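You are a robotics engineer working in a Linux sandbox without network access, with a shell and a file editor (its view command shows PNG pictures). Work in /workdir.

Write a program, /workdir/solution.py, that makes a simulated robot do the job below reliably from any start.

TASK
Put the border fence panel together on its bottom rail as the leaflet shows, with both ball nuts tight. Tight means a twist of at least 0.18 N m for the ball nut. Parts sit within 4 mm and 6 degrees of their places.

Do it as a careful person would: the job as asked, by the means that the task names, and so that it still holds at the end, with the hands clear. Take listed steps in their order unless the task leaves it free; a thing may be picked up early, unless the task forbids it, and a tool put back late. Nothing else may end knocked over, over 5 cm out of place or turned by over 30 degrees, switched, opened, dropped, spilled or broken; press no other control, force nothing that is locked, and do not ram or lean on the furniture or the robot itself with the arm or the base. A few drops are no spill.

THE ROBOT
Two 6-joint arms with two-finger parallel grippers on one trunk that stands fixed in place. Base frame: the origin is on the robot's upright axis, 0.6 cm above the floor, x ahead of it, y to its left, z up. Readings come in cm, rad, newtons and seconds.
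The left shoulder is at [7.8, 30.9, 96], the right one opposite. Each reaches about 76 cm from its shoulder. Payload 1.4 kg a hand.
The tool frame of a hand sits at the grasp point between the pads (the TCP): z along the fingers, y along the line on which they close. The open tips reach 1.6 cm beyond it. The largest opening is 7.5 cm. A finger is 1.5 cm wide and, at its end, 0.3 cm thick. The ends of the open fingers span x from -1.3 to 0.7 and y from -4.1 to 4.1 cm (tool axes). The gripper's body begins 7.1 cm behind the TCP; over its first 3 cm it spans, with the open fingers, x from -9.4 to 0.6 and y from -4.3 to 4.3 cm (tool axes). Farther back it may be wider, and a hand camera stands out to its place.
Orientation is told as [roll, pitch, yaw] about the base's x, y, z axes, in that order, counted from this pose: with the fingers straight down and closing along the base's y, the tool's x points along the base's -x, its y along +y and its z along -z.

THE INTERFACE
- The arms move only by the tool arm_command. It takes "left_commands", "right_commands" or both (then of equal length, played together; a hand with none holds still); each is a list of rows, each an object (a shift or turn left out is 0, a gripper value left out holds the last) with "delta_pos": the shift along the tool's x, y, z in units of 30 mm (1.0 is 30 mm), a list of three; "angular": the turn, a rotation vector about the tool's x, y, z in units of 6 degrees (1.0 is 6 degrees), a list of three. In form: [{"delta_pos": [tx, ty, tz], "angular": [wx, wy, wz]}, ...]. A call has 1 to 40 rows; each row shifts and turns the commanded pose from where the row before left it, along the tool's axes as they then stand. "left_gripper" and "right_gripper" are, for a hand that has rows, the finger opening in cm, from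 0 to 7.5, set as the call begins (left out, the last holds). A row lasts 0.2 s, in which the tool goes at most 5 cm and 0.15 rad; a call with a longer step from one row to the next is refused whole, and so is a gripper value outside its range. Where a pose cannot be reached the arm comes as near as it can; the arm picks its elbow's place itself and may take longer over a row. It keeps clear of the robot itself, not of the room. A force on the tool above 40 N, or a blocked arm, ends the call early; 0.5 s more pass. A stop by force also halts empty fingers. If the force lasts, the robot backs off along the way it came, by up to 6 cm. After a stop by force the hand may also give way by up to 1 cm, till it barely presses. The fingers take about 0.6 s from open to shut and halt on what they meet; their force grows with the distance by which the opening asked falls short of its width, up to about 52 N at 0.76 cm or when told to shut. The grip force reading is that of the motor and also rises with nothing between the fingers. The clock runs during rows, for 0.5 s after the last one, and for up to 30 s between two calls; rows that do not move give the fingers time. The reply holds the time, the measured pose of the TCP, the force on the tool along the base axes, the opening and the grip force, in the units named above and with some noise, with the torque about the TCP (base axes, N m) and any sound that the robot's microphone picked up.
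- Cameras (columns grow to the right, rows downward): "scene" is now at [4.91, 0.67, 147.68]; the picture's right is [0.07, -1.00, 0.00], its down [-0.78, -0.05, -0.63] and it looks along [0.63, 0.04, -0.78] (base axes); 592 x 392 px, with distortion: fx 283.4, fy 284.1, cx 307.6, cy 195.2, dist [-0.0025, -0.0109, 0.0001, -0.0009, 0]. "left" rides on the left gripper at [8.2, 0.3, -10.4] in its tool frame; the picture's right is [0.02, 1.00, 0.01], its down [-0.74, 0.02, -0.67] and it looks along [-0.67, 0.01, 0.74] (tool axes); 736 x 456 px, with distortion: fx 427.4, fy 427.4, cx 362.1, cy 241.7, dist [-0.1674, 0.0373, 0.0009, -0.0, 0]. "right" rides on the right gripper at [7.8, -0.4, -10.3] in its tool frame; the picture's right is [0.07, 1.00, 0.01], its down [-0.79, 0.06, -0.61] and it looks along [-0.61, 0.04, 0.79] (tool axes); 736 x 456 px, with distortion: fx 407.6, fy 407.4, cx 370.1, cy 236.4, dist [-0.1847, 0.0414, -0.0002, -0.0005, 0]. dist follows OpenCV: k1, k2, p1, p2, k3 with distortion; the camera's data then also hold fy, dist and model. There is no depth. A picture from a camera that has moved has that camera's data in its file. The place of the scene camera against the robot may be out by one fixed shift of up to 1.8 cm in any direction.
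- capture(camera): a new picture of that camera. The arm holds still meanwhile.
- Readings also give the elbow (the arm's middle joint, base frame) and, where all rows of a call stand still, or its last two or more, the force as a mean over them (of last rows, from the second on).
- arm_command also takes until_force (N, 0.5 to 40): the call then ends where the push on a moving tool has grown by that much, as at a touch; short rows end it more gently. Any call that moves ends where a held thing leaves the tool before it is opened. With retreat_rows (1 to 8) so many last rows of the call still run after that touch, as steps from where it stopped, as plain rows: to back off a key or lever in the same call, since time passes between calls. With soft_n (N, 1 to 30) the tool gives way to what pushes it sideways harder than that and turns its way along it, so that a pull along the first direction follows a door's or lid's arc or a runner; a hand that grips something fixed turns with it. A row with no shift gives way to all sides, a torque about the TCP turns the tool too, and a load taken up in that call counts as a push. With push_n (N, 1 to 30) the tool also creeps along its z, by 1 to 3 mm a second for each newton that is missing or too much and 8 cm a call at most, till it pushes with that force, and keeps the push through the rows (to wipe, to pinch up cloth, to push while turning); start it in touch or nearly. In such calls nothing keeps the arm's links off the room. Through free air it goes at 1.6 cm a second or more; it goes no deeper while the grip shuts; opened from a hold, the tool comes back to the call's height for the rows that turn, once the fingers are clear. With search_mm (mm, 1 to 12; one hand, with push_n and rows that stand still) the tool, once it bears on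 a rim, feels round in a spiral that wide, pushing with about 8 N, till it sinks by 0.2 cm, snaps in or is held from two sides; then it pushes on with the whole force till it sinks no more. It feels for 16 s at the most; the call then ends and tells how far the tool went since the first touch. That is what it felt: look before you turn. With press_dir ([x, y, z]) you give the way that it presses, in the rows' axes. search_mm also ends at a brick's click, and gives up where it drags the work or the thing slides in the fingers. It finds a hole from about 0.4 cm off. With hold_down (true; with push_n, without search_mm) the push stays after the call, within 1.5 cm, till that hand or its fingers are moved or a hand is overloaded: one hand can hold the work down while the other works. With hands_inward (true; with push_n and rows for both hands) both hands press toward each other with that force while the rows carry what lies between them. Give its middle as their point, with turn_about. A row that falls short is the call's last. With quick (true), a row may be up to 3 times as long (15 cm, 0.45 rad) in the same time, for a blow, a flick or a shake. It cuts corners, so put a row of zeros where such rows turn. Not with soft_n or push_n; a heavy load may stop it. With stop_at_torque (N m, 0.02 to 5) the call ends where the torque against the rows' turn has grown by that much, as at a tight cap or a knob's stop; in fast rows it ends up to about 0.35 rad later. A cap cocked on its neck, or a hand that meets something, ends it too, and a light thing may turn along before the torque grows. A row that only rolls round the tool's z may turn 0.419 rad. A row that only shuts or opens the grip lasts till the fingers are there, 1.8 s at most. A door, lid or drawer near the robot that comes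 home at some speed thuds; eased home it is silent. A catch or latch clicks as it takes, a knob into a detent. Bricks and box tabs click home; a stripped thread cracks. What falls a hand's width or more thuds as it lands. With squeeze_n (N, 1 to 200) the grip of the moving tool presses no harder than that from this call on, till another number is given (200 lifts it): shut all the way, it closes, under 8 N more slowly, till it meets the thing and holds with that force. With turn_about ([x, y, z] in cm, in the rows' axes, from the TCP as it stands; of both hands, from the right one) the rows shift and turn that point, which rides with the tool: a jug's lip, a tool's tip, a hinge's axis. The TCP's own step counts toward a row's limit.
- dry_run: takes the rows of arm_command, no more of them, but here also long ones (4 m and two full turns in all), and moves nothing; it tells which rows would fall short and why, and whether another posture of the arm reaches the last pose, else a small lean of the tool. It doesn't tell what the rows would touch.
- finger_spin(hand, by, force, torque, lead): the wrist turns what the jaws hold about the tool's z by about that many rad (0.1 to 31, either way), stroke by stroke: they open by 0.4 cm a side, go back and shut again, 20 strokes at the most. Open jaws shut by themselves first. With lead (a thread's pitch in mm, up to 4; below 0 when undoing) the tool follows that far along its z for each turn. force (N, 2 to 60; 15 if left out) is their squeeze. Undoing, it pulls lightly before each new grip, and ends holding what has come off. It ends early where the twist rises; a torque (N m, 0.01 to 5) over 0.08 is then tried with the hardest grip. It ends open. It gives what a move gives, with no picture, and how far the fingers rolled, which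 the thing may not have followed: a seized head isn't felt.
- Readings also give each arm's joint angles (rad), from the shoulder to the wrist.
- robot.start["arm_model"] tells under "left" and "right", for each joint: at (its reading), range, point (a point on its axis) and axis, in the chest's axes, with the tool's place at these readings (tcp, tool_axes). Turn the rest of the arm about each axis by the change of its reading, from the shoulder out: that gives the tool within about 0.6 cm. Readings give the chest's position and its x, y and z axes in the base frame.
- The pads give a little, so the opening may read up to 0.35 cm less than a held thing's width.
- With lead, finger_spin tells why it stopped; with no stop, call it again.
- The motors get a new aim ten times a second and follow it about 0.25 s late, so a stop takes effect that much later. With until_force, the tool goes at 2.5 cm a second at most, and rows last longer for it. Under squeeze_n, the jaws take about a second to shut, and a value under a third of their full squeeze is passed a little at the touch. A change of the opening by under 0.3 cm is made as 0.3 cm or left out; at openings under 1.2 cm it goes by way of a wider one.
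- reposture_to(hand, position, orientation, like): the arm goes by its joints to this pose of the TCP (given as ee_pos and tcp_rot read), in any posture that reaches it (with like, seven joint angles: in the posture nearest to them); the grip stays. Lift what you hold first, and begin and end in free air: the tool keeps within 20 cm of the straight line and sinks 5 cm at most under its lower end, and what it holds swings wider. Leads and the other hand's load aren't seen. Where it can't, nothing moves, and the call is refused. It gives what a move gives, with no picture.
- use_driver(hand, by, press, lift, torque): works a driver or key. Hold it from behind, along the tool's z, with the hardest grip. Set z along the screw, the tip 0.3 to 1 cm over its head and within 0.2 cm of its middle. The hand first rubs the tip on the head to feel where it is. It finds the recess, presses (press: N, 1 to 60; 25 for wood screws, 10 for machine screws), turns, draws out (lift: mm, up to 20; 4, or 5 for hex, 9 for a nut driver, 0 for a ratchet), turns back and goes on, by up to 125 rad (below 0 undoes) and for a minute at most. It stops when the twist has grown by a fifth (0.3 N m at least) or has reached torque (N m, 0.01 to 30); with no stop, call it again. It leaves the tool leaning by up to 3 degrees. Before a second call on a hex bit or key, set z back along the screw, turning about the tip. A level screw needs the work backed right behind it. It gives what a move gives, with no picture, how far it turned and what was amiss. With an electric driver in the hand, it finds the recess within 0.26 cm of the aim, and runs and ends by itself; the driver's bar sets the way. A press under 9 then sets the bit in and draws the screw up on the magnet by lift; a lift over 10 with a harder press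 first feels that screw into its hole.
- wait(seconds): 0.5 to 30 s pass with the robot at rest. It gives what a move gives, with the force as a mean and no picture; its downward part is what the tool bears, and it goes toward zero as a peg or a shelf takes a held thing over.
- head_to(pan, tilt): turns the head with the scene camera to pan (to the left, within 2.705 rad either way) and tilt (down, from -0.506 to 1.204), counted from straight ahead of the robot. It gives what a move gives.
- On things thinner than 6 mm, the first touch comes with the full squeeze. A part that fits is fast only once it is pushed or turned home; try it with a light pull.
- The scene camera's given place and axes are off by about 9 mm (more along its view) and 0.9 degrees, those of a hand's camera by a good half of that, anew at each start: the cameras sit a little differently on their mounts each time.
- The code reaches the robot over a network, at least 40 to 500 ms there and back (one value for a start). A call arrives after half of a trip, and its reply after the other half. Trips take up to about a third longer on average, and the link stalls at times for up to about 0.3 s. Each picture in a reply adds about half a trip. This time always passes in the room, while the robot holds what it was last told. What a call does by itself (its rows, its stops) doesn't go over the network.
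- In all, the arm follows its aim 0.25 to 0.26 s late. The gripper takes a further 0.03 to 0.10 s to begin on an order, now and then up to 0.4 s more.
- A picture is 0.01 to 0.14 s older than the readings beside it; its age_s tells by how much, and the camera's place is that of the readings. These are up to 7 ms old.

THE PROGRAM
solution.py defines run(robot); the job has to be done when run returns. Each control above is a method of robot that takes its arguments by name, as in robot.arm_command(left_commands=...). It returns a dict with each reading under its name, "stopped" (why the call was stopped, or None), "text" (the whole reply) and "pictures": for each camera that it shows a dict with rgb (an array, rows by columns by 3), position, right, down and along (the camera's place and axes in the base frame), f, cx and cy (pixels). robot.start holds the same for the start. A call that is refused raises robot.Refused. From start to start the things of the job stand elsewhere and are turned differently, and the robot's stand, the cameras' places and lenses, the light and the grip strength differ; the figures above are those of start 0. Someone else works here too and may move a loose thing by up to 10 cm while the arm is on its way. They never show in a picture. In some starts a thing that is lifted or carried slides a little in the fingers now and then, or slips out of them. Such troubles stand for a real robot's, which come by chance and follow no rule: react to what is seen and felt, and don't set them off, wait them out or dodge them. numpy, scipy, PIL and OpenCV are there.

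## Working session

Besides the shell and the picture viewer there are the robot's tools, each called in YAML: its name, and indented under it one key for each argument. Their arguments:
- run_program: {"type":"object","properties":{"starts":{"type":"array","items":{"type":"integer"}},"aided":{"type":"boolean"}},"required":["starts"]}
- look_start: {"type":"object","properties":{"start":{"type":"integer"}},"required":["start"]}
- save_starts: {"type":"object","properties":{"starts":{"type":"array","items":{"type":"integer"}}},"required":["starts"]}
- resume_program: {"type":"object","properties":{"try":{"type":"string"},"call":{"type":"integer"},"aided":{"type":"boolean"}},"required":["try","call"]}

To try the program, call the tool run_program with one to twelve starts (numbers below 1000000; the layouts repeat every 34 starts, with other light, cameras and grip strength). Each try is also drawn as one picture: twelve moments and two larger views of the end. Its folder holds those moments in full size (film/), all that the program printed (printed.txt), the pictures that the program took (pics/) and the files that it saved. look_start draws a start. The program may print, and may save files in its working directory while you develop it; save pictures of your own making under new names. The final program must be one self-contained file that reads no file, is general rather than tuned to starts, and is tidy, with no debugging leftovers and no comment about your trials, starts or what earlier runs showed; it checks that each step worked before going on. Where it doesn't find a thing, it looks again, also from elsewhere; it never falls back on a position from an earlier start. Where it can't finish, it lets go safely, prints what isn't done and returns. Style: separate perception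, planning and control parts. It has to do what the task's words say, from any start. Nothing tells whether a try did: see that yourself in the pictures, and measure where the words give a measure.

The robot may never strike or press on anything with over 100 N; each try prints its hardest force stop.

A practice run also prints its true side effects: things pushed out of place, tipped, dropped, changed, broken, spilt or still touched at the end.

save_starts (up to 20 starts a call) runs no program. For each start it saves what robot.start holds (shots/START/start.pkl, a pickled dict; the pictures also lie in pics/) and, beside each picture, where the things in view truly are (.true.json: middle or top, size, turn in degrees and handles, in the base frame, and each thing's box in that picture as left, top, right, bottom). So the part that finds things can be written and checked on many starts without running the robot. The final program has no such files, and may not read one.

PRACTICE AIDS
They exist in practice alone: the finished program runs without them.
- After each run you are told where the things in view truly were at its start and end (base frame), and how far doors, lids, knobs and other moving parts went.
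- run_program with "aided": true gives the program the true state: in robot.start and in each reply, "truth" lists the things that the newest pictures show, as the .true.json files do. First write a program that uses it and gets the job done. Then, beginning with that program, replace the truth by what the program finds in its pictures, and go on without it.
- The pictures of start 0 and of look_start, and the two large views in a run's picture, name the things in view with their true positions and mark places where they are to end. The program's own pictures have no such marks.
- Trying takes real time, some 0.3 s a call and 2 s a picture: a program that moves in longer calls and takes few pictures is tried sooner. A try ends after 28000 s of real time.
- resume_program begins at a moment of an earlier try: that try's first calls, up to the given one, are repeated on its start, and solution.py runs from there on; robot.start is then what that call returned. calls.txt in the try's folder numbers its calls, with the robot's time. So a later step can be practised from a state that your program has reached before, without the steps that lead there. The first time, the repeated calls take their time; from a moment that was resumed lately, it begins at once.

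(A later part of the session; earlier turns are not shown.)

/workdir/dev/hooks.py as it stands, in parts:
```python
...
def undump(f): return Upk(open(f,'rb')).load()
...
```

```bash
cd /workdir/dev; cat src/55_views.py; cat hooks.py; cat build.py; cat e7.py e9.py e11.py
```

```text
# =============================================================================
# Planning: where to look from
# =============================================================================

@dataclass
class Mate:
    """A point on a carried part, and the point on another part that it has to meet."""
    part: Part
    point: tuple
    base: Part
    base_point: tuple

    @property
    def here(self):
        return self.part.point(*self.point)

    @property
    def there(self):
        return self.base.point(*self.base_point)

    @property
    def doubt(self):
        """How ill known the sideways gap between the two points is."""
        covariance = self.part.world.doubt(self.part, self.base, self.here)
        return np.sqrt(np.linalg.eigvalsh(covariance[:2, :2])[-1])


def stages_of(world, part, seat, place):
    """The groups of mates that a part meets, one after the other, on its way down to this pose."""
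    def tops(*kinds):
        bases = [base for base in world.of_kind(*kinds) if base.seat and (seat.kind is TOP_RAIL or base.seat.x == seat.x)]
        return [Mate(part, (round(place[:3, 0] @ world.rail.pose[:3, 0]) * (base.seat.x - seat.x), 0, 0),
                     base, (0, 0, base.shape.extent[2])) for base in bases]

    into_rail = [Mate(part, (0, 0, 0), world.rail, (seat.x, 0, RAIL_TOP))]
    stages = {SHOE: [into_rail], PLAIN: [tops(SHOE), into_rail], TWISTED: [tops(SHOE), into_rail], POST: [into_rail],
              TOP_RAIL: [tops(TWISTED), tops(PLAIN), tops(POST)], NUT: [tops(POST)], FINIAL: [tops(PLAIN, TWISTED)]}
    return [mates for mates in stages[seat.kind] if mates]


def view_points(world, arm, target, distances, count=40, bearing=None):
    """Free joint angles, the handiest first, at which the arm's camera looks past its fingers at a point."""
    random, tries, room = np.random.default_rng(), 6000, Room(world, arm)
    rays = unit(np.c_[random.uniform(-0.55, 0.55, tries), random.uniform(-0.36, -0.05, tries), np.ones(tries)])
    in_camera = rays * random.uniform(*distances, (tries, 1))
    fingers = Screen([(inverse(arm.camera.local), hand_shape(FULL_OPENING).slabs, 1.0)])
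    in_tool = apply(arm.camera.local, in_camera[~fingers.hides(in_camera)])
    yaws, tilts, rolls = random.uniform((-2.6, -0.5, -0.3), (2.6, 1.3, 0.3), (len(in_tool), 3)).T
    tools = shift(*target) @ tool_axes(yaws, tilts) @ turn(Z, rolls) @ shift(*-in_tool.T)
    joints, to_eyes = arm.solve(tools), (tools @ arm.camera.local)[:, :3, 3] - target
    usable = (joint_room(joints) > 0.08) & (np.abs(joints[:, 4]) < 1.15)
    if bearing is not None:
        usable &= bearing(unit(to_eyes))
    usable[usable] = room.gaps(tools[usable, :3, 3], 3.0) > TRAVEL_MARGIN
    usable[usable] = ~world.screen(shift(*target), None, [arm, *world.parts]).hides(to_eyes[usable])
    joints = joints[usable][:5 * count]
    if len(joints):
        joints = joints[room.ease(joints, FULL_OPENING, travelling=True) > 1.05][:count]
    return joints[np.argsort(norm((joints - arm.joints) * JOINT_LEVERS))]


def sight(world, arm, joints, part, about):
    """Information that a picture would give on a part's twist, in world axes about a point."""
    eye = arm.links(joints)[6] @ arm.camera.local
    seen = inverse(eye) @ part.pose
    information = OutlineFitter(arm.lens, part.shape, seen, world.size, np.eye(7),
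                                world.screen(eye, arm, [part])).promise()
    information = np.linalg.solve(np.eye(6) + information @ fit_floor(seen, part.shape)[:6, :6], information)
    carry = adjoint(inverse(part.pose) @ shift(*about))
    return carry.T @ information @ carry


def views_of_mate(world, arm, mate):
    """Joint angles from which a picture tells much about a mate's gap, the best first."""
    rows = adjoint(shift(*-mate.here) @ mate.part.pose) @ world.relative_rows(mate.part, mate.base)
    known = np.linalg.inv(rows @ world.covariance @ rows.T + np.diag(np.square([0.05] * 3 + [0.001] * 3)))
    steady = np.diag(1 / np.square([0.2] * 3 + [0.004] * 3))

    def drawback(joints):
        of_part, of_base = (sight(world, arm, joints, each, mate.here) for each in (mate.part, mate.base))
        gained = of_part - of_part @ np.linalg.solve(of_part + of_base + steady, of_part)
        doubt = np.sqrt(np.trace(np.linalg.inv(known + gained)[:2, :2]))
        return doubt * (1 + 0.002 * norm((joints - arm.joints) * JOINT_LEVERS))

    target = (mate.here + mate.there) / 2
    return sorted(view_points(world, arm, target, (16, 40), bearing=lambda way: way[:, 2] > 0.15), key=drawback)


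def views_of_part(world, arm, part, distances, bearing=None):
    """Joint angles from which the arm's camera sees a part, the best first."""

    def drawback(joints):
        seen = np.trace(sight(world, arm, joints, part, part.centre)[:3, :3])
        return -np.sqrt(seen) / (1 + 0.004 * norm((joints - arm.joints) * JOINT_LEVERS))

    return sorted(view_points(world, arm, part.centre, distances, 20, bearing), key=drawback)


class Search:
    """Chooses views that show the suspects, and the spots of the bench that no hand has looked at."""

    def __init__(self, world, scene, clue=None):
        self.world, self.spots = world, bench_grid(world, 2.5) + UP
        self.spots = self.spots[world.inside_bench(self.spots) > 1]
        self.spots = self.spots[Room(world, None, world.suspects, False).gaps(self.spots + 0.5 * UP, 1.2, 1) > 0]
        self.weights = np.where(world.in_view(scene, world.head.pose, None, self.spots), 0.05, 1.0)
        middle, reach = (world.rail.centre, 40) if clue is None else (clue, 18)
        self.weights *= np.exp(-0.5 * (norm((self.spots - middle)[:, :2]) / reach) ** 2)
        self.weights *= apply(inverse(world.rail.pose), self.spots)[:, 1] < 28
        self.urgency = {}

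    def _shown(self, arm, eye):
        in_view = self.world.in_view(arm.lens, eye, arm, self.spots)
        return in_view & (norm(self.spots - eye[:3, 3]) < CLOSE_VIEW - 3)

    def _merit(self, arm, joints):
        world, eye = self.world, arm.links(joints)[6] @ arm.camera.local
        merit = self.weights @ self._shown(arm, eye)
        for part, urgency in self.urgency.items():
            way = eye[:3, 3] - part.centre
            nearness = np.clip((CLOSE_VIEW - norm(way)) / 10, 0, 1)
            if nearness and (part.certainty == SUSPECT or unit(way) @ part.first_bearing < NEW_SIDE - 0.01):
                merit += urgency * nearness * world.share_in_view(arm.lens, eye, arm, part) ** 3
        return merit / (1 + 0.002 * norm((joints - arm.joints) * JOINT_LEVERS))

    def next_views(self):
        """An arm and its view points, the best first, for the place that is most in need of a look."""
        self.urgency = {part: self.urgency.get(part, 30.0) for part in self.world.unsure}
        nearby = cdist(self.spots, self.spots) < 8
        best = (nearby @ self.weights).argmax()
        suspect = max(self.urgency, key=self.urgency.get, default=None)
        target = suspect.centre if suspect and self.urgency[suspect] > nearby[best] @ self.weights else self.spots[best]
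        arm = min(self.world.arms.values(), key=lambda each: norm(each.foot.pose[:3, 3] - target))
        views = view_points(self.world, arm, target, (20, 38), 30, lambda way: way[:, 2] > 0.45)
        views = sorted(views, key=lambda joints: -self._merit(arm, joints))
        self.weights[norm(self.spots - target) < 8] *= 0.5
        for part in self.urgency:
            self.urgency[part] *= 0.5 if norm(part.centre - target) < 1 else 1
        return arm, views

    def note_view(self, arm):
        self.weights[self._shown(arm, arm.camera.pose)] *= 0.15
# dev hooks: logging, overlays, checkpoints. Exec'd inside the solution's namespace.
import pickle,time,os,copy
np.set_printoptions(precision=2,suppress=True,linewidth=200)
exec(open('/workdir/dev/draw.py').read());exec(open('/workdir/dev/lay.py').read())
class H: calls=0;t=0;n=0;truth=[];labels={};world=None;shot=None;verbose=False;t0=time.time();pic=None;cam=None;reply=None
def log(*a):
    if '/runs/' not in os.getcwd(): return print(*a)
    with open('log.txt','a') as f: print('[%d %.0f]'%(H.calls,H.t),*a,file=f)
ALLK={k.name:k for k in list(globals().values()) if isinstance(k,Kind)}
ALLS=[s for st in LEAFLET_STEPS for s in st]
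class Pk(pickle.Pickler):
    def persistent_id(s,o):
        if isinstance(o,Kind): return o.name
        if isinstance(o,Spy): return '@robot'
        if isinstance(o,Seat): return ALLS.index(o)
        if isinstance(o,Picture): return ('@pic',o.meta)
class Upk(pickle.Unpickler):
    def persistent_load(s,i):
        if isinstance(i,int): return ALLS[i]
        if isinstance(i,tuple): m=dict(i[1]);m['rgb']=np.zeros(m['shape'],np.uint8);return Picture(m)
        return getattr(H,'robot',None) if i=='@robot' else ALLK[i]
def dump(o,f):
    with open(f,'wb') as h: Pk(h).dump(o)
def undump(f): return Upk(open(f,'rb')).load()
_pi=Picture.__init__
def _pinit(s,shot): _pi(s,shot);s.meta={k:v for k,v in shot.items() if k!='rgb'};s.meta['shape']=shot['rgb'].shape
Picture.__init__=_pinit
def flush_overlay():
    if H.pic is not None and H.world is not None:
        im=overlay(H.world,H.pic,H.cam,labels=H.labels,zoom=1 if H.pic.rgb.shape[1]>700 else 2)
        cv2.imwrite('p%03d_%d%s.jpg'%(H.n-1,H.calls,H.name[0]),im,[1,92])
        log('pic',H.n-1,H.name,' '.join('%s%s:%s'%('' if v[0] else '!',k.kind.name.replace('picket ','').replace('bud ','').replace('ball ','').replace('end ','')[:2] if hasattr(k,'kind') else 'hand',v[1]) for k,v in H.labels.items() if k in H.world.members))
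    H.pic=None;H.labels={}
class Spy:
    def __init__(s,r): s.r=r;s.start=r.start;s.Refused=r.Refused;H.robot=s;H.truth=r.start.get('truth') or []
    def __getattr__(s,name):
        def f(**kw):
            flush_overlay();H.calls+=1
            try: r=getattr(s.r,name)(**kw)
            except s.Refused as e: log('REFUSED',e);raise
            H.t=r.get('time',H.t);H.reply=r
            if r.get('truth'): H.truth=r['truth']
            if name=='capture':
                sh=r['pictures'][kw['camera']];H.name=kw['camera'];os.makedirs('raw',exist_ok=True)
                dump(dict(meta={k:v for k,v in sh.items() if k!='rgb'},png=cv2.imencode('.jpg',sh['rgb'],[1,97,cv2.IMWRITE_JPEG_SAMPLING_FACTOR,cv2.IMWRITE_JPEG_SAMPLING_FACTOR_444])[1],world=H.world,truth=H.truth,cam=kw['camera']),'raw/%03d.pkl'%H.n);H.n+=1
            else:
                extra=[l for l in r['text'].split('head pan')[-1].split('\n')[1:] if l.strip() and not l.startswith('truth')]
                if r.get('stopped') or extra: log('!!',name,r.get('stopped'),' | '.join(extra)[:400])
            return r
        return f
_m=World.match
def _match(s,picture,camera,thing,*a,**k):
    f=_m(s,picture,camera,thing,*a,**k);H.pic,H.cam,H.world=picture,camera,s
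    if f: H.labels[thing]=(False,'%.2f/%.0f'%(f.support,f.surprise));f.thing=thing
    return f
World.match=_match
_a=World.accept
def _accept(s,f): _a(s,f);H.labels[f.thing]=(True,'%.2f/%.0f'%(f.support,f.surprise))
World.accept=_accept
_s=Driver.settle
def _settle(s,arm,tool,point,tol,*a,**k):
    c=H.calls;rid=apply(inverse(arm.pose),point);e0=apply(tool,rid)-point;r=_s(s,arm,tool,point,tol,*a,**k)
    log('   settle',H.calls-c,'%.2f'%r,e0,'->',apply(tool,rid)-apply(arm.pose,rid),'F',arm.force);return r
Driver.settle=_settle
_p=Driver.play
def _play(s,arm,*a,**k):
    r=_p(s,arm,*a,**k)
    with open('joints.txt','a') as f: print(H.calls,'%.1f'%H.t,arm.name,arm.load.kind.name.replace(' ','_') if arm.load else '-',arm.opening,*['%.4f'%x for x in np.r_[arm.joints,arm.command-arm.joints,s.trails[arm].ways,arm.force,arm.moment]],file=f)
    return r
Driver.play=_play
def true_of(part):
    c=[t for t in H.truth if t['name']==part.kind.name]
    return min(c,key=lambda t:norm(np.array(t['centre'])-part.centre),default=None)
def rel_truth(part):
    t,r=true_of(part),true_of(part.world.rail)
    if not t or not r: return 'no truth'
    yaw=wrap(r['yaw']*DEG+QUARTER,np.pi)-QUARTER;R=shift(*r['centre'][:2],r['foot_top_z'][0])@turn(Z,yaw);k=r['size'][0]/32
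    return 'true %s yaw %.0f tilt %s | believed %s yaw %.1f lean %.1f'%(apply(inverse(R),t['centre'])/k,wrap(t['yaw']*DEG-yaw,QUARTER)/DEG,t['tilt'],apply(inverse(part.world.rail.pose),part.centre)/part.world.size,wrap(heading(part.pose)-heading(part.world.rail.pose),QUARTER)/DEG,lean(part.pose)/DEG)
def checkpoint(obj,tag):
    flush_overlay();dump((obj,H.calls,H.n),'ck_%d.pkl'%H.calls);log('CHECKPOINT',tag,'real %.0fs'%(time.time()-H.t0))
def restore(f):
    obj,H.calls,H.n=undump(f)
    for p in obj.world.parts:
        if p.seat: p.seat=next(s for s in ALLS if s.kind is p.kind and s.x==p.seat.x)
    return obj

def audit(w,tr):
    r=[t for t in tr if t['name']=='bottom rail'][0];yaw=wrap(r['yaw']*DEG+QUARTER,np.pi)-QUARTER
    T=shift(*r['centre'][:2],r['foot_top_z'][0])@turn(Z,yaw)@inverse(w.rail.pose);out=[];used=set();worst=0
    for t in tr:
        p=min(w.of_kind(BOTTOM_RAIL,*LOOSE_KINDS),key=lambda p:norm(apply(T,p.centre)-t['centre']));dd=norm(apply(T,p.centre)-t['centre'])
        if dd>2: out.append('MISS %s %s'%(t['name'],np.round(t['centre'][:2])));continue
        used.add(p);worst=max(worst,dd);dy=wrap(heading(T@p.pose)-t['yaw']*DEG,p.kind.period)/DEG
        if p.kind.name!=t['name']: out.append('%s as %s'%(t['name'],p.kind.name+'?'*(2-p.certainty)))
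        elif abs(lean(p.pose)/DEG-t['tilt'])>6 or abs(dy)>8 or p.certainty<2: out.append('%s%s lean %.0f/%s dyaw %.0f'%(t['name'],'?'*(2-p.certainty),lean(p.pose)/DEG,t['tilt'],dy))
    out+=['+%s%s%s %.0f'%(p.kind.name.split()[-1],'?'*(2-p.certainty),p.centre[:2].round(),lean(p.pose)/DEG) for p in w.parts if p not in used and p.kind not in FIXTURES]
    return 'k %.3f/%.3f worst %.1f; '%(w.size,r['size'][0]/32,worst)+'; '.join(out)
def start_no(): return int(os.getcwd().split('start')[-1].split('_')[0])
import glob,sys,os
src=''.join(open(f).read() for f in sorted(glob.glob('/workdir/dev/src/*.py')))
open('/workdir/dev/sol.py','w').write(src+"\nexec(open('/workdir/dev/hooks.py').read())\n")
if len(sys.argv)>1:
    if sys.argv[1]=='final': open('/workdir/solution.py','w').write(src)
    else: open('/workdir/solution.py','w').write("import sys\nsys.path.insert(0,'/workdir/dev')\nimport sol\nfrom sol import *\nARGS=%r\n"%sys.argv[2:]+open('/workdir/dev/'+sys.argv[1]).read())
import traceback
def run(robot):
    robot=Spy(robot);stop=ARGS[0]
    if len(ARGS)>1: j=restore('/workdir/runs/'+ARGS[1]);H.world=j.world
    else: j=Job(robot);H.world=j.world;j.prepare();checkpoint(j,'prepared');log('AUDIT',audit(j.world,saved_truth(start_no())))
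    w=j.world
    try:
      while open_seats(w) and stop not in open_seats(w)[0].kind.name and sum(p.setbacks for p in w.parts)<3 and j.step():
        checkpoint(j,'')
    except Exception: log(traceback.format_exc())
    flush_overlay()
import traceback
def run(robot):
    robot=Spy(robot);j=restore('/workdir/runs/'+ARGS[0]);H.world=w=j.world;h=j.hands;d=j.driver
    try:
        for p in w.of_kind(NUT): log(p.centre,lean(p.pose)/DEG,p.pose[:3,2],p.certainty)
        while True:
            m=next_move(w)
            if m.part.is_held and m.target.seat: break
            j.step();checkpoint(j,'')
        arm,part,st=m.arm,m.part,m.target
        mates=stages_of(w,part,st.seat,st.pose)[0];axes=inverse(w.rail.pose)@st.pose
        h.bring(arm,h.aim(mates,axes,2.5));d.glide(arm,h.aim(mates,axes,.9));watcher,things=h.confirm(arm,mates,.05)
        log('doubt',mates[0].doubt,rel_truth(part),rel_truth(mates[0].base))
        d.settle(arm,h.aim(mates,axes,.4),mates[0].here,MATING,5)
        j.eyes.look(watcher,*things);log(rel_truth(part));checkpoint(j,'above')
        d.glide(arm,h.aim(mates,axes,-1.2),.3,free=False)
        j.eyes.look(watcher,*things);log(rel_truth(part),mates[0].here-mates[0].there);checkpoint(j,'on')
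        log([t for t in H.truth if 'nut' in t['name']])
    except Exception: log(traceback.format_exc())
    flush_overlay()
import traceback
def run(robot):
    robot=Spy(robot);j=restore('/workdir/runs/'+ARGS[0]);H.world=w=j.world;h=j.hands;d=j.driver;arm=w.arms['right'];part=arm.load;out=[]
    h.park(w.other(arm));rs=np.random.default_rng(1)
    Q=list(np.linspace([-.61,.2,.2,.6,.39,-1],[-.34,.85,-.85,1.2,-.14,-.9],9))
    c=rs.uniform([-.9,-.3,-1,-.8,-.9,-1.5],[.2,1.1,.9,1.4,.9,1.5],(3000,6));room=Room(w,arm);cg=cargo_spheres(part.kind,w.size,part.local)
    T=arm.links(c)[:,6];c=c[(T[:,2,3]<105)&(T[:,2,3]>88)&(T[:,2,2]<-.2)][:300];Q+=list(c[room.ease(c,2,cg,True)>1.2][:22])
    for q in Q:
        try: d.travel(arm,q)
        except Setback: continue
        d.is_still=False;d.rest(arm);r=H.reply;robot.capture(camera='scene');t=true_of(part)
        out.append(dict(q=arm.joints,e=arm.effort,t=t,b=part.centre,r={k:v for k,v in r.items() if k not in('pictures','truth')},local=part.local))
    dump(out,'out.pkl')
```

```bash
cd /workdir/dev; cat src/40_finder.py
```

```text
# =============================================================================
# Perception: finding things whose places are not known
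# =============================================================================

CLOSE_VIEW = 42.0
LOOK_ALIKES = ((POST,), (PLAIN, TWISTED), (TOP_RAIL,), (FINIAL,), (SHOE, NUT))


def bench_grid(world, step, low=(14, -85), high=(95, 85)):
    """Points on the bench and its boards, as far as an arm can reach and a little more."""
    xs, ys = np.meshgrid(*(np.arange(first, last, step) for first, last in zip(low, high)))
    points = np.c_[xs.ravel(), ys.ravel(), np.zeros(xs.size)]
    points = points[np.hypot(points[:, 0] - 6, np.abs(points[:, 1]) - 30) < 90]
    points[:, 2] = world.support(points)
    return points


@dataclass
class Guess:
    """Where a thing may be, with spreads in world axes about its middle, and what it stands in or on."""
    kind: Kind
    place: np.ndarray
    spread: tuple
    holder: Frame
    merit: float = 0.0


class Finder:
    """Searches one picture: first by colour, then by edges, and last by fitting the outline.

    The unknown parts are those that this picture has not borne out; they are looked for anew.
    """

    def __init__(self, world, picture, camera, unknown=()):
        self.world, self.picture, self.camera, self.unknown = world, picture, camera, list(unknown)
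        self.is_close, self.to_eye = camera is not world.head, inverse(camera.pose)
        self.pixel = 1.15 * (camera.pose[2, 3] - world.bench + 4) / picture.focal
        self.edges = picture.edge_maps((0, 0), picture.valid.shape[::-1])
        self.warmth, self.masks = self._colours()

    def pixels(self, points):
        return self.picture.project(apply(self.to_eye, points))

    def cells(self, points):
        """Row and column of the points; those outside the picture fall on its rim."""
        pixels, (rows, columns) = self.pixels(points) + 0.5, self.picture.valid.shape
        return pixels[..., 1].clip(0, rows - 1).astype(int), pixels[..., 0].clip(0, columns - 1).astype(int)

    def window(self, width):
        return np.ones((int(width / self.pixel) | 1,) * 2, np.uint8)

    def uncovered(self, boards=False):
        """Which pixels show neither the robot nor a known thing."""
        world, eye, mask = self.world, self.camera.pose, self.picture.valid.astype(np.uint8)
        solids = [apply(part.pose, solid * part.size) for part in world.parts if part not in self.unknown
                  for solid in part.shape.solids[int(part.kind in (RACK, BOARD) and not boards):]]
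        solids += [apply(world.table.pose, list(itertools.product(*zip(low + (0, 2, 1), high - (0, 2, 3)))))
                   for low, high in world.clutter] + ROBOT_BODY.solids[:1]
        for arm in world.arms.values():
            solids += [apply(arm.pose, solid) for solid in hand_shape(arm.opening).solids]
            if arm is not self.camera.parent:
                solids += [centre + ring(0, radius + 0.5, sides=12) @ eye[:3, :3].T
                           for centre, radius in zip(*arm.spheres(arm.joints, arm.opening))]
        for solid in solids:
            if ((solid - eye[:3, 3]) @ eye[:3, 2]).min() > 1:
                cv2.fillConvexPoly(mask, cv2.convexHull(np.round(self.pixels(solid)).astype(np.int32)), 0)
        return cv2.erode(mask, np.ones((3, 3), np.uint8)) > 0

    def _colours(self):
        """How warm each pixel is and which material it may show, judged against the colour of the bench."""
        rgb = cv2.GaussianBlur(self.picture.rgb, (0, 0), 0.7)
        spots = bench_grid(self.world, 1.0, (28, -60), (80, 60))
        cells = self.cells(spots[self.world.inside_boards(spots) < 0])
        samples = rgb[cells][self.uncovered()[cells]]
        red, green, blue = samples.T
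        samples = samples[(green > 55) & (2 * green > red + blue) & (red < 1.35 * blue)]
        shade = rgb / (np.median(samples, axis=0) if len(samples) > 20 else np.median(rgb)) + 0.03
        red, green, blue = np.moveaxis(shade, 2, 0)
        light, warmth = shade.mean(axis=2), (red - blue) / (red + blue)
        purple = cv2.GaussianBlur((red + blue - 2 * green) / (3 * light), (0, 0), 0.7)
        darkness = light / cv2.morphologyEx(light, cv2.MORPH_CLOSE, self.window(9))
        glow = warmth - cv2.morphologyEx(warmth, cv2.MORPH_OPEN, self.window(5))
        iron = ((darkness < 0.75) & (warmth < 0.12)) | ((darkness < 0.5) & (warmth < 0.3))
        return warmth, {
            "iron": iron, "steel": iron | ((purple > 0.012) & (warmth < 0.15) & (light < 1.3)),
            "brass": (warmth > 0.3) & (glow > 0.07) & (purple < 0.05), "wood": warmth > 0.14,
            "paper": cv2.erode(darkness, self.window(8)) < 0.75,
            "bench": (np.abs(warmth) < 0.08) & (darkness > 0.6) & (light > 0.35)}

    def colour_shares(self, spots, offsets, mask, least):
        """Which spots have enough of these offsets on the mask: 1 is right, -1 wrong and 0 covered."""
        index, right, wrong = np.arange(len(spots)), np.zeros(len(spots)), np.zeros(len(spots))
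        for some in np.split(offsets, (1, 4)):
            values = mask[self.cells(spots[index, None] + some)]
            right[index] += (values > 0).sum(axis=1)
            wrong[index] += (values < 0).sum(axis=1)
            index = index[wrong[index] <= 2 + right[index]]
        shares = right / (right + wrong + 1)
        return np.where((right > 0.35 * len(offsets)) & (shares > least), shares, 0)

    def edge_merits(self, kind, turned, spots, edges):
        """How well the outline of a thing with these axes meets the picture's edges at each spot."""
        size, merits = self.world.size_of(kind), np.zeros(len(spots))
        tiles = np.floor(spots[:, :2] / (90 * self.pixel)) @ (1, 1000)
        for tile in np.unique(tiles):
            some = spots[tiles == tile]
            seen = self.to_eye @ shift(*some.mean(axis=0)) @ turned
            points, normals = OutlineFitter(self.picture, kind.shape, seen, size, np.eye(7), Screen()).outline(np.zeros(7))
            if len(points) > 15:
                few = np.searchsorted(np.cumsum(emphasis(normals)), np.linspace(0.01, 0.99, 50))
                ways = np.round(np.arctan2(normals[few, 1], normals[few, 0]) / np.pi * EDGE_DIRECTIONS).astype(int)
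                cells = self.cells(some[:, None] + apply(turned, points[few] * size))
                merits[tiles == tile] = edges[(ways % EDGE_DIRECTIONS, *cells)].mean(axis=1)
        return merits

    def spots_for(self, kind, step):
        spots, eye = bench_grid(self.world, step), self.camera.pose[:3, 3]
        if kind in LOOSE_KINDS:
            spots = spots[self.world.inside_bench(spots) > -0.5]
            for leaflet in self.world.of_kind(LEAFLET):
                along, back, _ = apply(inverse(leaflet.pose), spots).T
                spots = spots[(np.abs(along) > 19) | (back < 0)]
        else:
            spots[:, 2] = self.world.bench
            if kind is not BOTTOM_RAIL:
                spots = spots[norm(spots - self.world.rail.centre) < 48]
        return spots[norm(spots - eye) < CLOSE_VIEW + kind.shape.extent.max() / 2] if self.is_close else spots

    def guesses(self, kind, leaning, most):
        """The likeliest places for a thing of this kind that rests with this lean."""
        world, size = self.world, self.world.size_of(kind)
        rest = kind.resting(leaning, size)
        length = np.abs(rest[:2, :3] * kind.shape.extent).max()
        step = max(0.3, length / 45)
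        turn_step = min(2 * step / length, 0.3 if self.is_close else 0.4)
        if kind.period > np.pi:
            yaws = heading(world.rail.pose) + np.arange(-0.6, 0.6, turn_step)
        else:
            yaws = np.arange(0, kind.period if np.sin(leaning) < 0.1 else 2 * np.pi, turn_step) - np.pi
        mask = np.where(self.masks[kind.material], 1, -1).astype(np.int8) * self.uncovered(kind is BOARD)
        edges = np.array([cv2.dilate(each, self.window(1.3 * step)) for each in self.edges])
        spots = self.spots_for(kind, step) + 0.6 * UP * (kind is TOP_RAIL)
        near_material = cv2.dilate((mask > 0).astype(np.uint8), self.window(1 + length / 10))
        spots = spots[near_material[self.cells(spots + apply(rest, kind.shape.centre * size))] > 0]
        found = [np.zeros((0, 5))]
        for yaw in yaws:
            turned = turn(Z, yaw) @ rest
            shares = self.colour_shares(spots, apply(turned, kind.shape.core * size), mask, 0.6)
            good = np.flatnonzero(shares)
            merits = self.edge_merits(kind, turned, spots[good], edges) + 0.3 * shares[good]
            found.append(np.c_[spots[good], np.full(len(good), yaw), merits])
        found, chosen = np.concatenate(found), []
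        while len(found) and len(chosen) < most and found[:, 4].max() > 0.45:
            best = found[found[:, 4].argmax()]
            chosen.append(best)
            is_crowded = sum(norm(each[:2] - best[:2]) < 2 for each in chosen) > self.is_close
            is_alike = is_crowded | (np.abs(wrap(found[:, 3] - best[3], np.ptp(yaws) + turn_step)) < 1.5 * turn_step)
            found = found[~((norm(found[:, :2] - best[:2]) < 2) & is_alike)]
        return [Guess(kind, shift(*each[:3]) @ turn(Z, each[3]) @ rest,
                      self.spread_at(kind, each[:3], step, turn_step), world.table) for each in chosen]

    def spread_at(self, kind, spot, step, turn_step):
        """Small things may lean on a board's edge, and the top rail on whatever is under it."""
        height, tilt = 0.03, 0.003
        if kind is TOP_RAIL:
            height, tilt = 0.6, 0.05
        elif kind is LEAFLET:
            tilt = 0.03
        elif kind in (SHOE, NUT, FINIAL):
            height, tilt = (0.35, 0.17) if abs(self.world.inside_boards(spot)) < 2 else (0.04, 0.015)
        return step, step, height, tilt, tilt, 0.6 * turn_step

    def rack_guesses(self, kind):
        holes = [(x, 0) for x in RACK_POSTS] if kind is POST else [(x, RACK_DEPTH) for x in RACK_PICKETS]
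        return [Guess(kind, rack.pose @ shift(*self.world.size * np.r_[hole, RACK_FLOOR]),
                      (0.15, 0.15, 0.05, 0.006, 0.006, 0.01), rack) for rack in self.world.of_kind(RACK) for hole in holes]

    def all_guesses(self, kinds, fallen=False):
        """Guesses for things as they are laid out, or for bars that have fallen over."""
        for kind in kinds:
            may_lie = kind not in BARS and (self.is_close or kind is not SHOE)
            for leaning in kind.leans if fallen else (0, *kind.leans * may_lie):
                yield from self.guesses(kind, leaning, 2 + 2 * kind.count)
            if kind in BARS and not fallen:
                yield from self.rack_guesses(kind)

    def share_in_view(self, part):
        return self.world.share_in_view(self.picture, self.camera.pose, self.camera.parent, part, self.unknown)

    def share_on_material(self, part, mask=True):
        points = apply(part.pose, part.shape.core * self.world.size)
        return (self.masks[part.kind.material] & mask)[self.cells(points)].mean()

    def is_gone(self, part, mask=True):
        """Whether the picture clearly shows that nothing of the kind is where the part should be."""
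        is_near = not self.is_close or norm(part.centre - self.camera.pose[:3, 3]) < CLOSE_VIEW
        return is_near and self.share_in_view(part) > 0.8 and self.share_on_material(part, mask) < 0.15

    def block_redness(self, rack):
        """How much redder the blocks of a rack in this pose look than its board."""
        rows = [(0, RACK_TOP), (RACK_DEPTH, RACK_TOP), (-6, BOARD_THICKNESS), (-9, BOARD_THICKNESS)]
        points = np.array([(x, y, z) for y, z in rows for x in np.linspace(-6.5, 6.5, 20)])
        red, green, _ = self.picture.rgb[self.cells(apply(rack, points * self.world.size))].T
        blocks, board = np.percentile(((red - green) / (red + green + 1)).reshape(2, -1), 70, axis=1)
        return blocks - board

    def has_room(self, guess, centre, others):
        """Whether a thing with this middle keeps out of the other parts, and out of the rack's blocks."""
        for rack in self.world.of_kind(RACK):
            spot, boxes = apply(inverse(rack.pose), centre)[:2] / rack.size, rack.shape.boxes[1:, :, :2]
            if guess.holder is not rack and ((boxes[:, 0] < spot) & (spot < boxes[:, 1])).all(axis=1).any():
                return False
        return all(norm((centre - other.centre)[:2]) > 0.42 * (guess.kind.width + other.kind.width) for other in others)

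    def try_out(self, guess, least=np.inf):
        """Fits a guess and notes its merit. With enough of it, the thing joins the world."""
        world, kind = self.world, guess.kind
        others = [other for other in world.of_kind(*LOOSE_KINDS) if other not in self.unknown and not other.is_held]
        part = Part(world, kind, guess.place, guess.holder)
        part.loosen(guess.spread, shift(*part.centre))
        share = self.share_in_view(part)
        fit = world.match(self.picture, self.camera, part) if share > (0.5 if self.is_close else 0.3) else None
        guess.merit = 0
        if fit and fit.shown > 0.4:
            centre = apply(part.pose @ from_twist(fit.change), part.shape.centre * world.size)
            if kind in FIXTURES or self.has_room(guess, centre, others):
                is_fallen = lean(guess.place) > 0.5 and not (kind is NUT and lean(guess.place) > 1)
                oddness = 2 * is_fallen + (kind in BARS and guess.holder is world.table)
                guess.merit = fit.merit - 0.2 * (1 - fit.shown) - 0.06 * oddness
        if fit and kind is RACK:
            guess.merit += np.clip(5 * self.block_redness(part.pose @ from_twist(fit.change)), 0, 0.3) - 0.3
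        if guess.merit < least:
            return world.forget(part)
        if guess.holder is world.table:
            part.loosen((8, 8, 0, 0, 0, 0.3 * (kind in FIXTURES)), shift(*part.centre))
        if self.is_close or kind is TOP_RAIL:
            part.note_sighting(self.camera)
        if part.certainty and kind not in (LEAFLET, BOARD):
            return world.accept(fit)
        return world.tie(part, self.camera, fit)

    def lacks(self, kinds):
        """From afar, look-alikes are only told apart by their number, and one too many is kept in mind."""
        known = [part for part in self.world.of_kind(*kinds) if part not in self.unknown]
        spare = SHOE in kinds and not self.is_close and self.world.missing(*kinds) > 0
        return len(known) < sum(kind.count for kind in kinds) + spare

    def find(self, kinds, guesses, least):
        """Adopts the best of the guesses, as long as the kit lacks things of these kinds."""
        guesses = list(guesses) if self.lacks(kinds) else []
        for guess in guesses:
            self.try_out(guess)
        for guess in sorted(guesses, key=lambda each: -each.merit):
            if guess.merit > least and self.lacks([guess.kind] if self.is_close else kinds):
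                self.try_out(guess, least)
        self.to_eye = inverse(self.camera.pose)

    def find_front(self):
        """The bench's front edge, as a frame before the rail with x along the edge and y onto the bench."""
        yaws, gaps = (each.ravel() for each in np.meshgrid(np.arange(-0.6, 0.6, 0.01), np.arange(12, 40, 0.3)))
        frames = self.world.rail.pose @ turn(Z, yaws) @ shift(y=-gaps)
        along, inward, _, middle = np.moveaxis(frames[:, None, :3], -1, 0)
        line = middle + along * np.linspace(-62, 62, 50)[:, None]
        run = self.pixels(line[:, 30]) - self.pixels(line[:, 20])
        ways = np.round(np.arctan2(run[:, 0], -run[:, 1]) / np.pi * EDGE_DIRECTIONS).astype(int) % EDGE_DIRECTIONS
        on_bench = sum(self.masks["bench"][self.cells(line + depth * inward)] for depth in (1, 2.5, 4.5)) / 3
        shown = self.uncovered()[self.cells(line)]
        contrast = norm(self.picture.rgb[self.cells(line + inward)] - self.picture.rgb[self.cells(line - inward)])
        merits = self.edges[(ways[:, None], *self.cells(line))] * on_bench ** 2 * contrast / (contrast + 15)
        return frames[np.argmax((merits * shown).sum(axis=1) / (shown.sum(axis=1) + 8) - 0.004 * gaps)]

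    def _trace_side(self, board, frame, side, slack, shown):
        """How far the board reaches toward one side of a frame, and how clearly its edge shows there."""
        size, (low, high) = self.world.size, board.shape.boxes[0, :, :2]
        reach, ahead, _, behind = np.roll(np.r_[high, -low], -side) * size
        frame = frame @ turn(Z, side * QUARTER)
        height = BOARD_THICKNESS * size * (apply(inverse(frame), self.camera.pose[:3, 3])[0] < reach)
        outs = np.arange(reach - slack, reach + slack, 0.08)
        points = apply(frame, shift(outs[:, None], np.linspace(1.5 - behind, ahead - 1.5, 30), height)[..., :3, 3])
        inner, outer, beyond = (self.picture.sample(self.pixels(points + out * frame[:3, 0]), self.warmth)
                                for out in (-1.5 * self.pixel, 1.5 * self.pixel, 4.0))
        usable = shown[self.cells(points)]
        steps = (inner - np.abs(outer)).clip(0, 0.4) * (outer < 0.6 * inner) * np.where(beyond < 0.6 * inner, 1, 0.4)
        steps = (steps * usable).sum(axis=1) / (usable.sum(axis=1) + 6)
        return (outs[steps.argmax()] if steps.max() > 0.07 else reach) / size, steps.max()

    def trace_boards(self, slack):
        """Finds the edges of the boards, whose sizes vary, within this distance of where they are thought to be."""
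        shown = self.uncovered()
        for board in self.world.of_kind(RACK, BOARD):
            yaws = np.arange(-0.2, 0.2, 0.01) if board.kind is BOARD and not self.is_close else [0.0]
            sides = np.array([[self._trace_side(board, board.pose @ turn(Z, yaw), side, slack, shown)
                               for side in range(4)] for yaw in yaws])
            best = sides[..., 1].sum(axis=1).argmax()
            board.correct([0, 0, 0, 0, 0, yaws[best]])
            if board.kind is RACK:
                sides[best, ::2, 0] = RACK.shape.extent[0] / 2
            board.shape = board_shape(sides[best, :, 0], board.kind is RACK)

    def find_fixtures(self):
        world = self.world
        for kind in FIXTURES:
            if world.missing(kind) and (world.rail or kind is BOTTOM_RAIL):
                self.find([kind], self.guesses(kind, 0, 4), 0.2 if kind is LEAFLET else 0.3)
            world.rail = next(iter(world.of_kind(BOTTOM_RAIL)), None)
        if world.front is None and not world.missing(*FIXTURES):
            self.trace_boards(7)
            world.front = self.find_front()
            self.find_clutter()

    def find_clutter(self):
        """Notes the cloths, which are all that is large, warm in colour and not a board."""
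        cloth = (self.masks["wood"] & self.uncovered(boards=True)).astype(np.uint8)
        cloth = cv2.morphologyEx(cv2.morphologyEx(cloth, cv2.MORPH_CLOSE, self.window(1.5)), cv2.MORPH_OPEN, self.window(5))
        spots = bench_grid(self.world, 2.5)
        spots = spots[(cloth[self.cells(spots + 2 * UP)] > 0) & (np.abs(spots[:, 1]) > 15)]
        for x in np.unique(spots[:, 0]):
            ys = np.sort(spots[spots[:, 0] == x, 1])
            for run in np.split(ys, np.flatnonzero(np.diff(ys) > 3) + 1):
                self.world.clutter.append((np.r_[x - 1.2, run[0] - 0.5, 0], np.r_[x + 1.2, run[-1] + 0.5, 6]))

    def find_parts(self):
        """Finds what the kit lacks, and drops the suspects that this explains or refutes."""
        world, least = self.world, 0.62 if self.is_close else 0.5
        for part in world.suspects if not self.is_close else []:
            world.forget(part)
        for kinds in LOOK_ALIKES:
            if kinds[0] in BARS:
                self.find(kinds, (guess for kind in kinds for guess in self.rack_guesses(kind)), least + 0.06)
        for kinds in LOOK_ALIKES:
            self.find(kinds, self.all_guesses(kinds), least)
            standing = [part for part in world.of_kind(*kinds) if lean(part.pose) < 0.5]
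            if kinds[0] in BARS and len(standing) < sum(kind.count for kind in kinds):
                self.find(kinds, self.all_guesses(kinds, fallen=True), least)
        unexplained = self.uncovered()
        for part in self.unknown:
            others = [other for other in world.of_kind(*LOOSE_KINDS) if other not in self.unknown]
            if any(norm(other.centre - part.centre) < 2.5 for other in others) or self.is_gone(part, unexplained):
                world.forget(part)
        for part in world.unsure:
            kinds = next(kinds for kinds in LOOK_ALIKES if part.kind in kinds)
            if not world.missing(*([part.kind] if part.certainty else kinds)):
                world.forget(part)
```

```bash
cd /workdir/dev; ls ../runs/030_start12 ../runs/030_start12/raw | head -70; cat sheet.py crop.py L; cat lay.py
```

```text
../runs/030_start12:
calls.txt
film
film.png
joints.txt
out.pkl
pics
printed.txt
raw
solution.py

../runs/030_start12/raw:
084.pkl
085.pkl
086.pkl
087.pkl
088.pkl
089.pkl
090.pkl
091.pkl
092.pkl
093.pkl
094.pkl
095.pkl
096.pkl
097.pkl
098.pkl
099.pkl
100.pkl
101.pkl
102.pkl
103.pkl
104.pkl
105.pkl
106.pkl
107.pkl
108.pkl
109.pkl
110.pkl
111.pkl
112.pkl
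113.pkl
114.pkl
import sys,cv2,numpy as np,glob
# sheet.py dir cols width idx...
d=sys.argv[1];cols=int(sys.argv[2]);w=int(sys.argv[3]);idx=[]
for a in sys.argv[4:]:
    if '-' in a: x,y=a.split('-');idx+=range(int(x),int(y)+1)
    else: idx.append(int(a))
ims=[]
for i in idx:
    f=glob.glob(f'{d}/p{i:03d}*.*')
    if not f: continue
    im=cv2.resize(cv2.imread(f[0]),(w,int(w*456/736)),interpolation=cv2.INTER_AREA if w<736 else cv2.INTER_CUBIC);cv2.putText(im,f[0].split('/')[-1][1:-4],(3,14),0,.5,(0,255,255),1);ims.append(im)
while len(ims)%cols: ims.append(ims[0]*0)
cv2.imwrite('/workdir/tmp/a.png',np.vstack([np.hstack(ims[i:i+cols]) for i in range(0,len(ims),cols)]))
import sys,cv2,numpy as np,glob
# crop.py dir cols size gamma idx:x:y:half ...
d=sys.argv[1];cols=int(sys.argv[2]);w=int(sys.argv[3]);g=float(sys.argv[4]);ims=[]
for a in sys.argv[5:]:
    i,x,y,r=map(int,a.split(':'))
    im=cv2.imread(glob.glob(f'{d}/p{i:03d}*.*')[0])
    s=w/2/r
    im=cv2.warpAffine(im,np.float32([[s,0,w/2-s*x],[0,s,w/2-s*y]]),(w,w),flags=cv2.INTER_CUBIC)
    im=(255*(im/255.)**g).astype(np.uint8);cv2.putText(im,a,(3,14),0,.5,(0,255,255),1);ims.append(im)
while len(ims)%cols: ims.append(ims[0]*0)
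cv2.imwrite('/workdir/tmp/a.png',np.vstack([np.hstack(ims[i:i+cols]) for i in range(0,len(ims),cols)]))
#!/bin/bash
# L run [grep -v pattern] [width]
for d in /workdir/runs/$1*; do echo $d; grep -v "${2:-CHECK}" $d/log.txt | cut -c1-${3:-200}; done
# world from saved truth, for offline planning tests
import pickle,json,glob
KINDS={k.name:k for k in(BOTTOM_RAIL,SHOE,PLAIN,TWISTED,POST,TOP_RAIL,NUT,FINIAL)}
def saved_truth(st):
    seen={}
    for f in glob.glob(f'/workdir/shots/{st}/pics/*.true.json'):
        for t in json.load(open(f))['things']: seen[(t['name'],tuple(t['centre']))]=t
    return list(seen.values())
def fill_from_truth(w,tr,spread=(.3,.3,.05,.004,.004,.05)):
    r=[t for t in tr if t['name']=='bottom rail'][0];w.kit.value=r['size'][0]/32;w.table.local=shift(z=r['foot_top_z'][0])
    for t in tr:
        yaw=t['yaw']*DEG
        if t is r: yaw=wrap(yaw+QUARTER,np.pi)-QUARTER
        k=KINDS[t['name']]
        p=Part(w,k,shift(*t['centre'])@turn(Z,yaw)@shift(*-k.shape.centre*w.size),w.table);p.loosen(spread);p.certainty=SURE
        if t is r: w.rail=p
        if t['tilt'] or k in BARS: p.loosen([0,0,0,.01+t['tilt']*DEG,.01+t['tilt']*DEG,0])
    pk=w.of_kind(PLAIN,TWISTED);po=w.of_kind(POST);best=None
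    for p in po:
      for x in RACK_POSTS:
        for yaw in np.arange(-135,-45,.5)*DEG:
            T=shift(*p.pose[:2,3],w.bench)@turn(Z,yaw)@shift(-x*w.size)
            H=apply(T,np.array([(a,0,0) for a in RACK_POSTS]+[(a,RACK_DEPTH,0) for a in RACK_PICKETS])*w.size)
            c=sum(min(norm(H[:,:2]-b.pose[:2,3]).min(),1)**2 for b in pk+po)
            if best is None or c<best[0]:best=c,T
    Part(w,RACK,best[1],w.table).shape=board_shape((13.15,13,13.15,14.5),True)
    Part(w,LEAFLET,w.rail.pose@shift(0,22,0),w.table);w.front=w.rail.pose@shift(y=-21)
def world_of(st):
    s=pickle.load(open(f'/workdir/shots/{st}/start.pkl','rb'));w=World()
    for h in SIDES: w.arms[h]=Arm(w,h,s,s['pictures'][h])
    fill_from_truth(w,saved_truth(st));return w
```

```bash
cd /workdir/dev; cat > t1.py <<'E'
from sol import *
def im(n):
    r=undump('../runs/030_start12/raw/%03d.pkl'%n);return cv2.imdecode(r['png'],1),r
a,ra=im(84)
for n in range(85,95):
    b,rb=im(n)
    ga,gb=[cv2.cvtColor(x,cv2.COLOR_RGB2GRAY).astype(np.float32)[20:200,60:330] for x in(a,b)]
    print(n,np.round(cv2.phaseCorrelate(ga,gb)[0],2),rb['meta']['position'],[ (t['centre']) for t in rb['truth'] if t['name']=='bottom rail'])
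b,_=im(92)
cv2.imwrite('/workdir/tmp/a.png',cv2.resize(np.vstack([a,b])[...,::-1],None,fx=1.7,fy=1.7,interpolation=cv2.INTER_CUBIC))
E
OMP_NUM_THREADS=1 python3 t1.py
```

```text
85 [ 0.01 -0.  ] [  2.9   -1.21 145.78] [[46.8, -10.6, 76.2]]
86 [ 0.01 -0.  ] [  2.9   -1.21 145.78] [[46.8, -10.6, 76.2]]
87 [ 0.02 -0.01] [  2.9   -1.21 145.78] [[46.8, -10.6, 76.2]]
88 [ 0.02 -0.01] [  2.9   -1.21 145.78] [[46.8, -10.6, 76.2]]
89 [ 0.02 -0.01] [  2.9   -1.21 145.78] [[46.8, -10.6, 76.2]]
90 [ 0.02 -0.01] [  2.9   -1.21 145.78] [[46.8, -10.6, 76.2]]
91 [ 0.02 -0.02] [  2.9   -1.21 145.78] [[46.8, -10.6, 76.2]]
92 [ 0.03 -0.01] [  2.9   -1.21 145.78] [[46.8, -10.6, 76.2]]
93 [ 0.02 -0.01] [  2.9   -1.22 145.78] [[46.8, -10.6, 76.2]]
94 [ 0. -0.] [  2.9   -1.21 145.78] [[46.8, -10.6, 76.2]]
```

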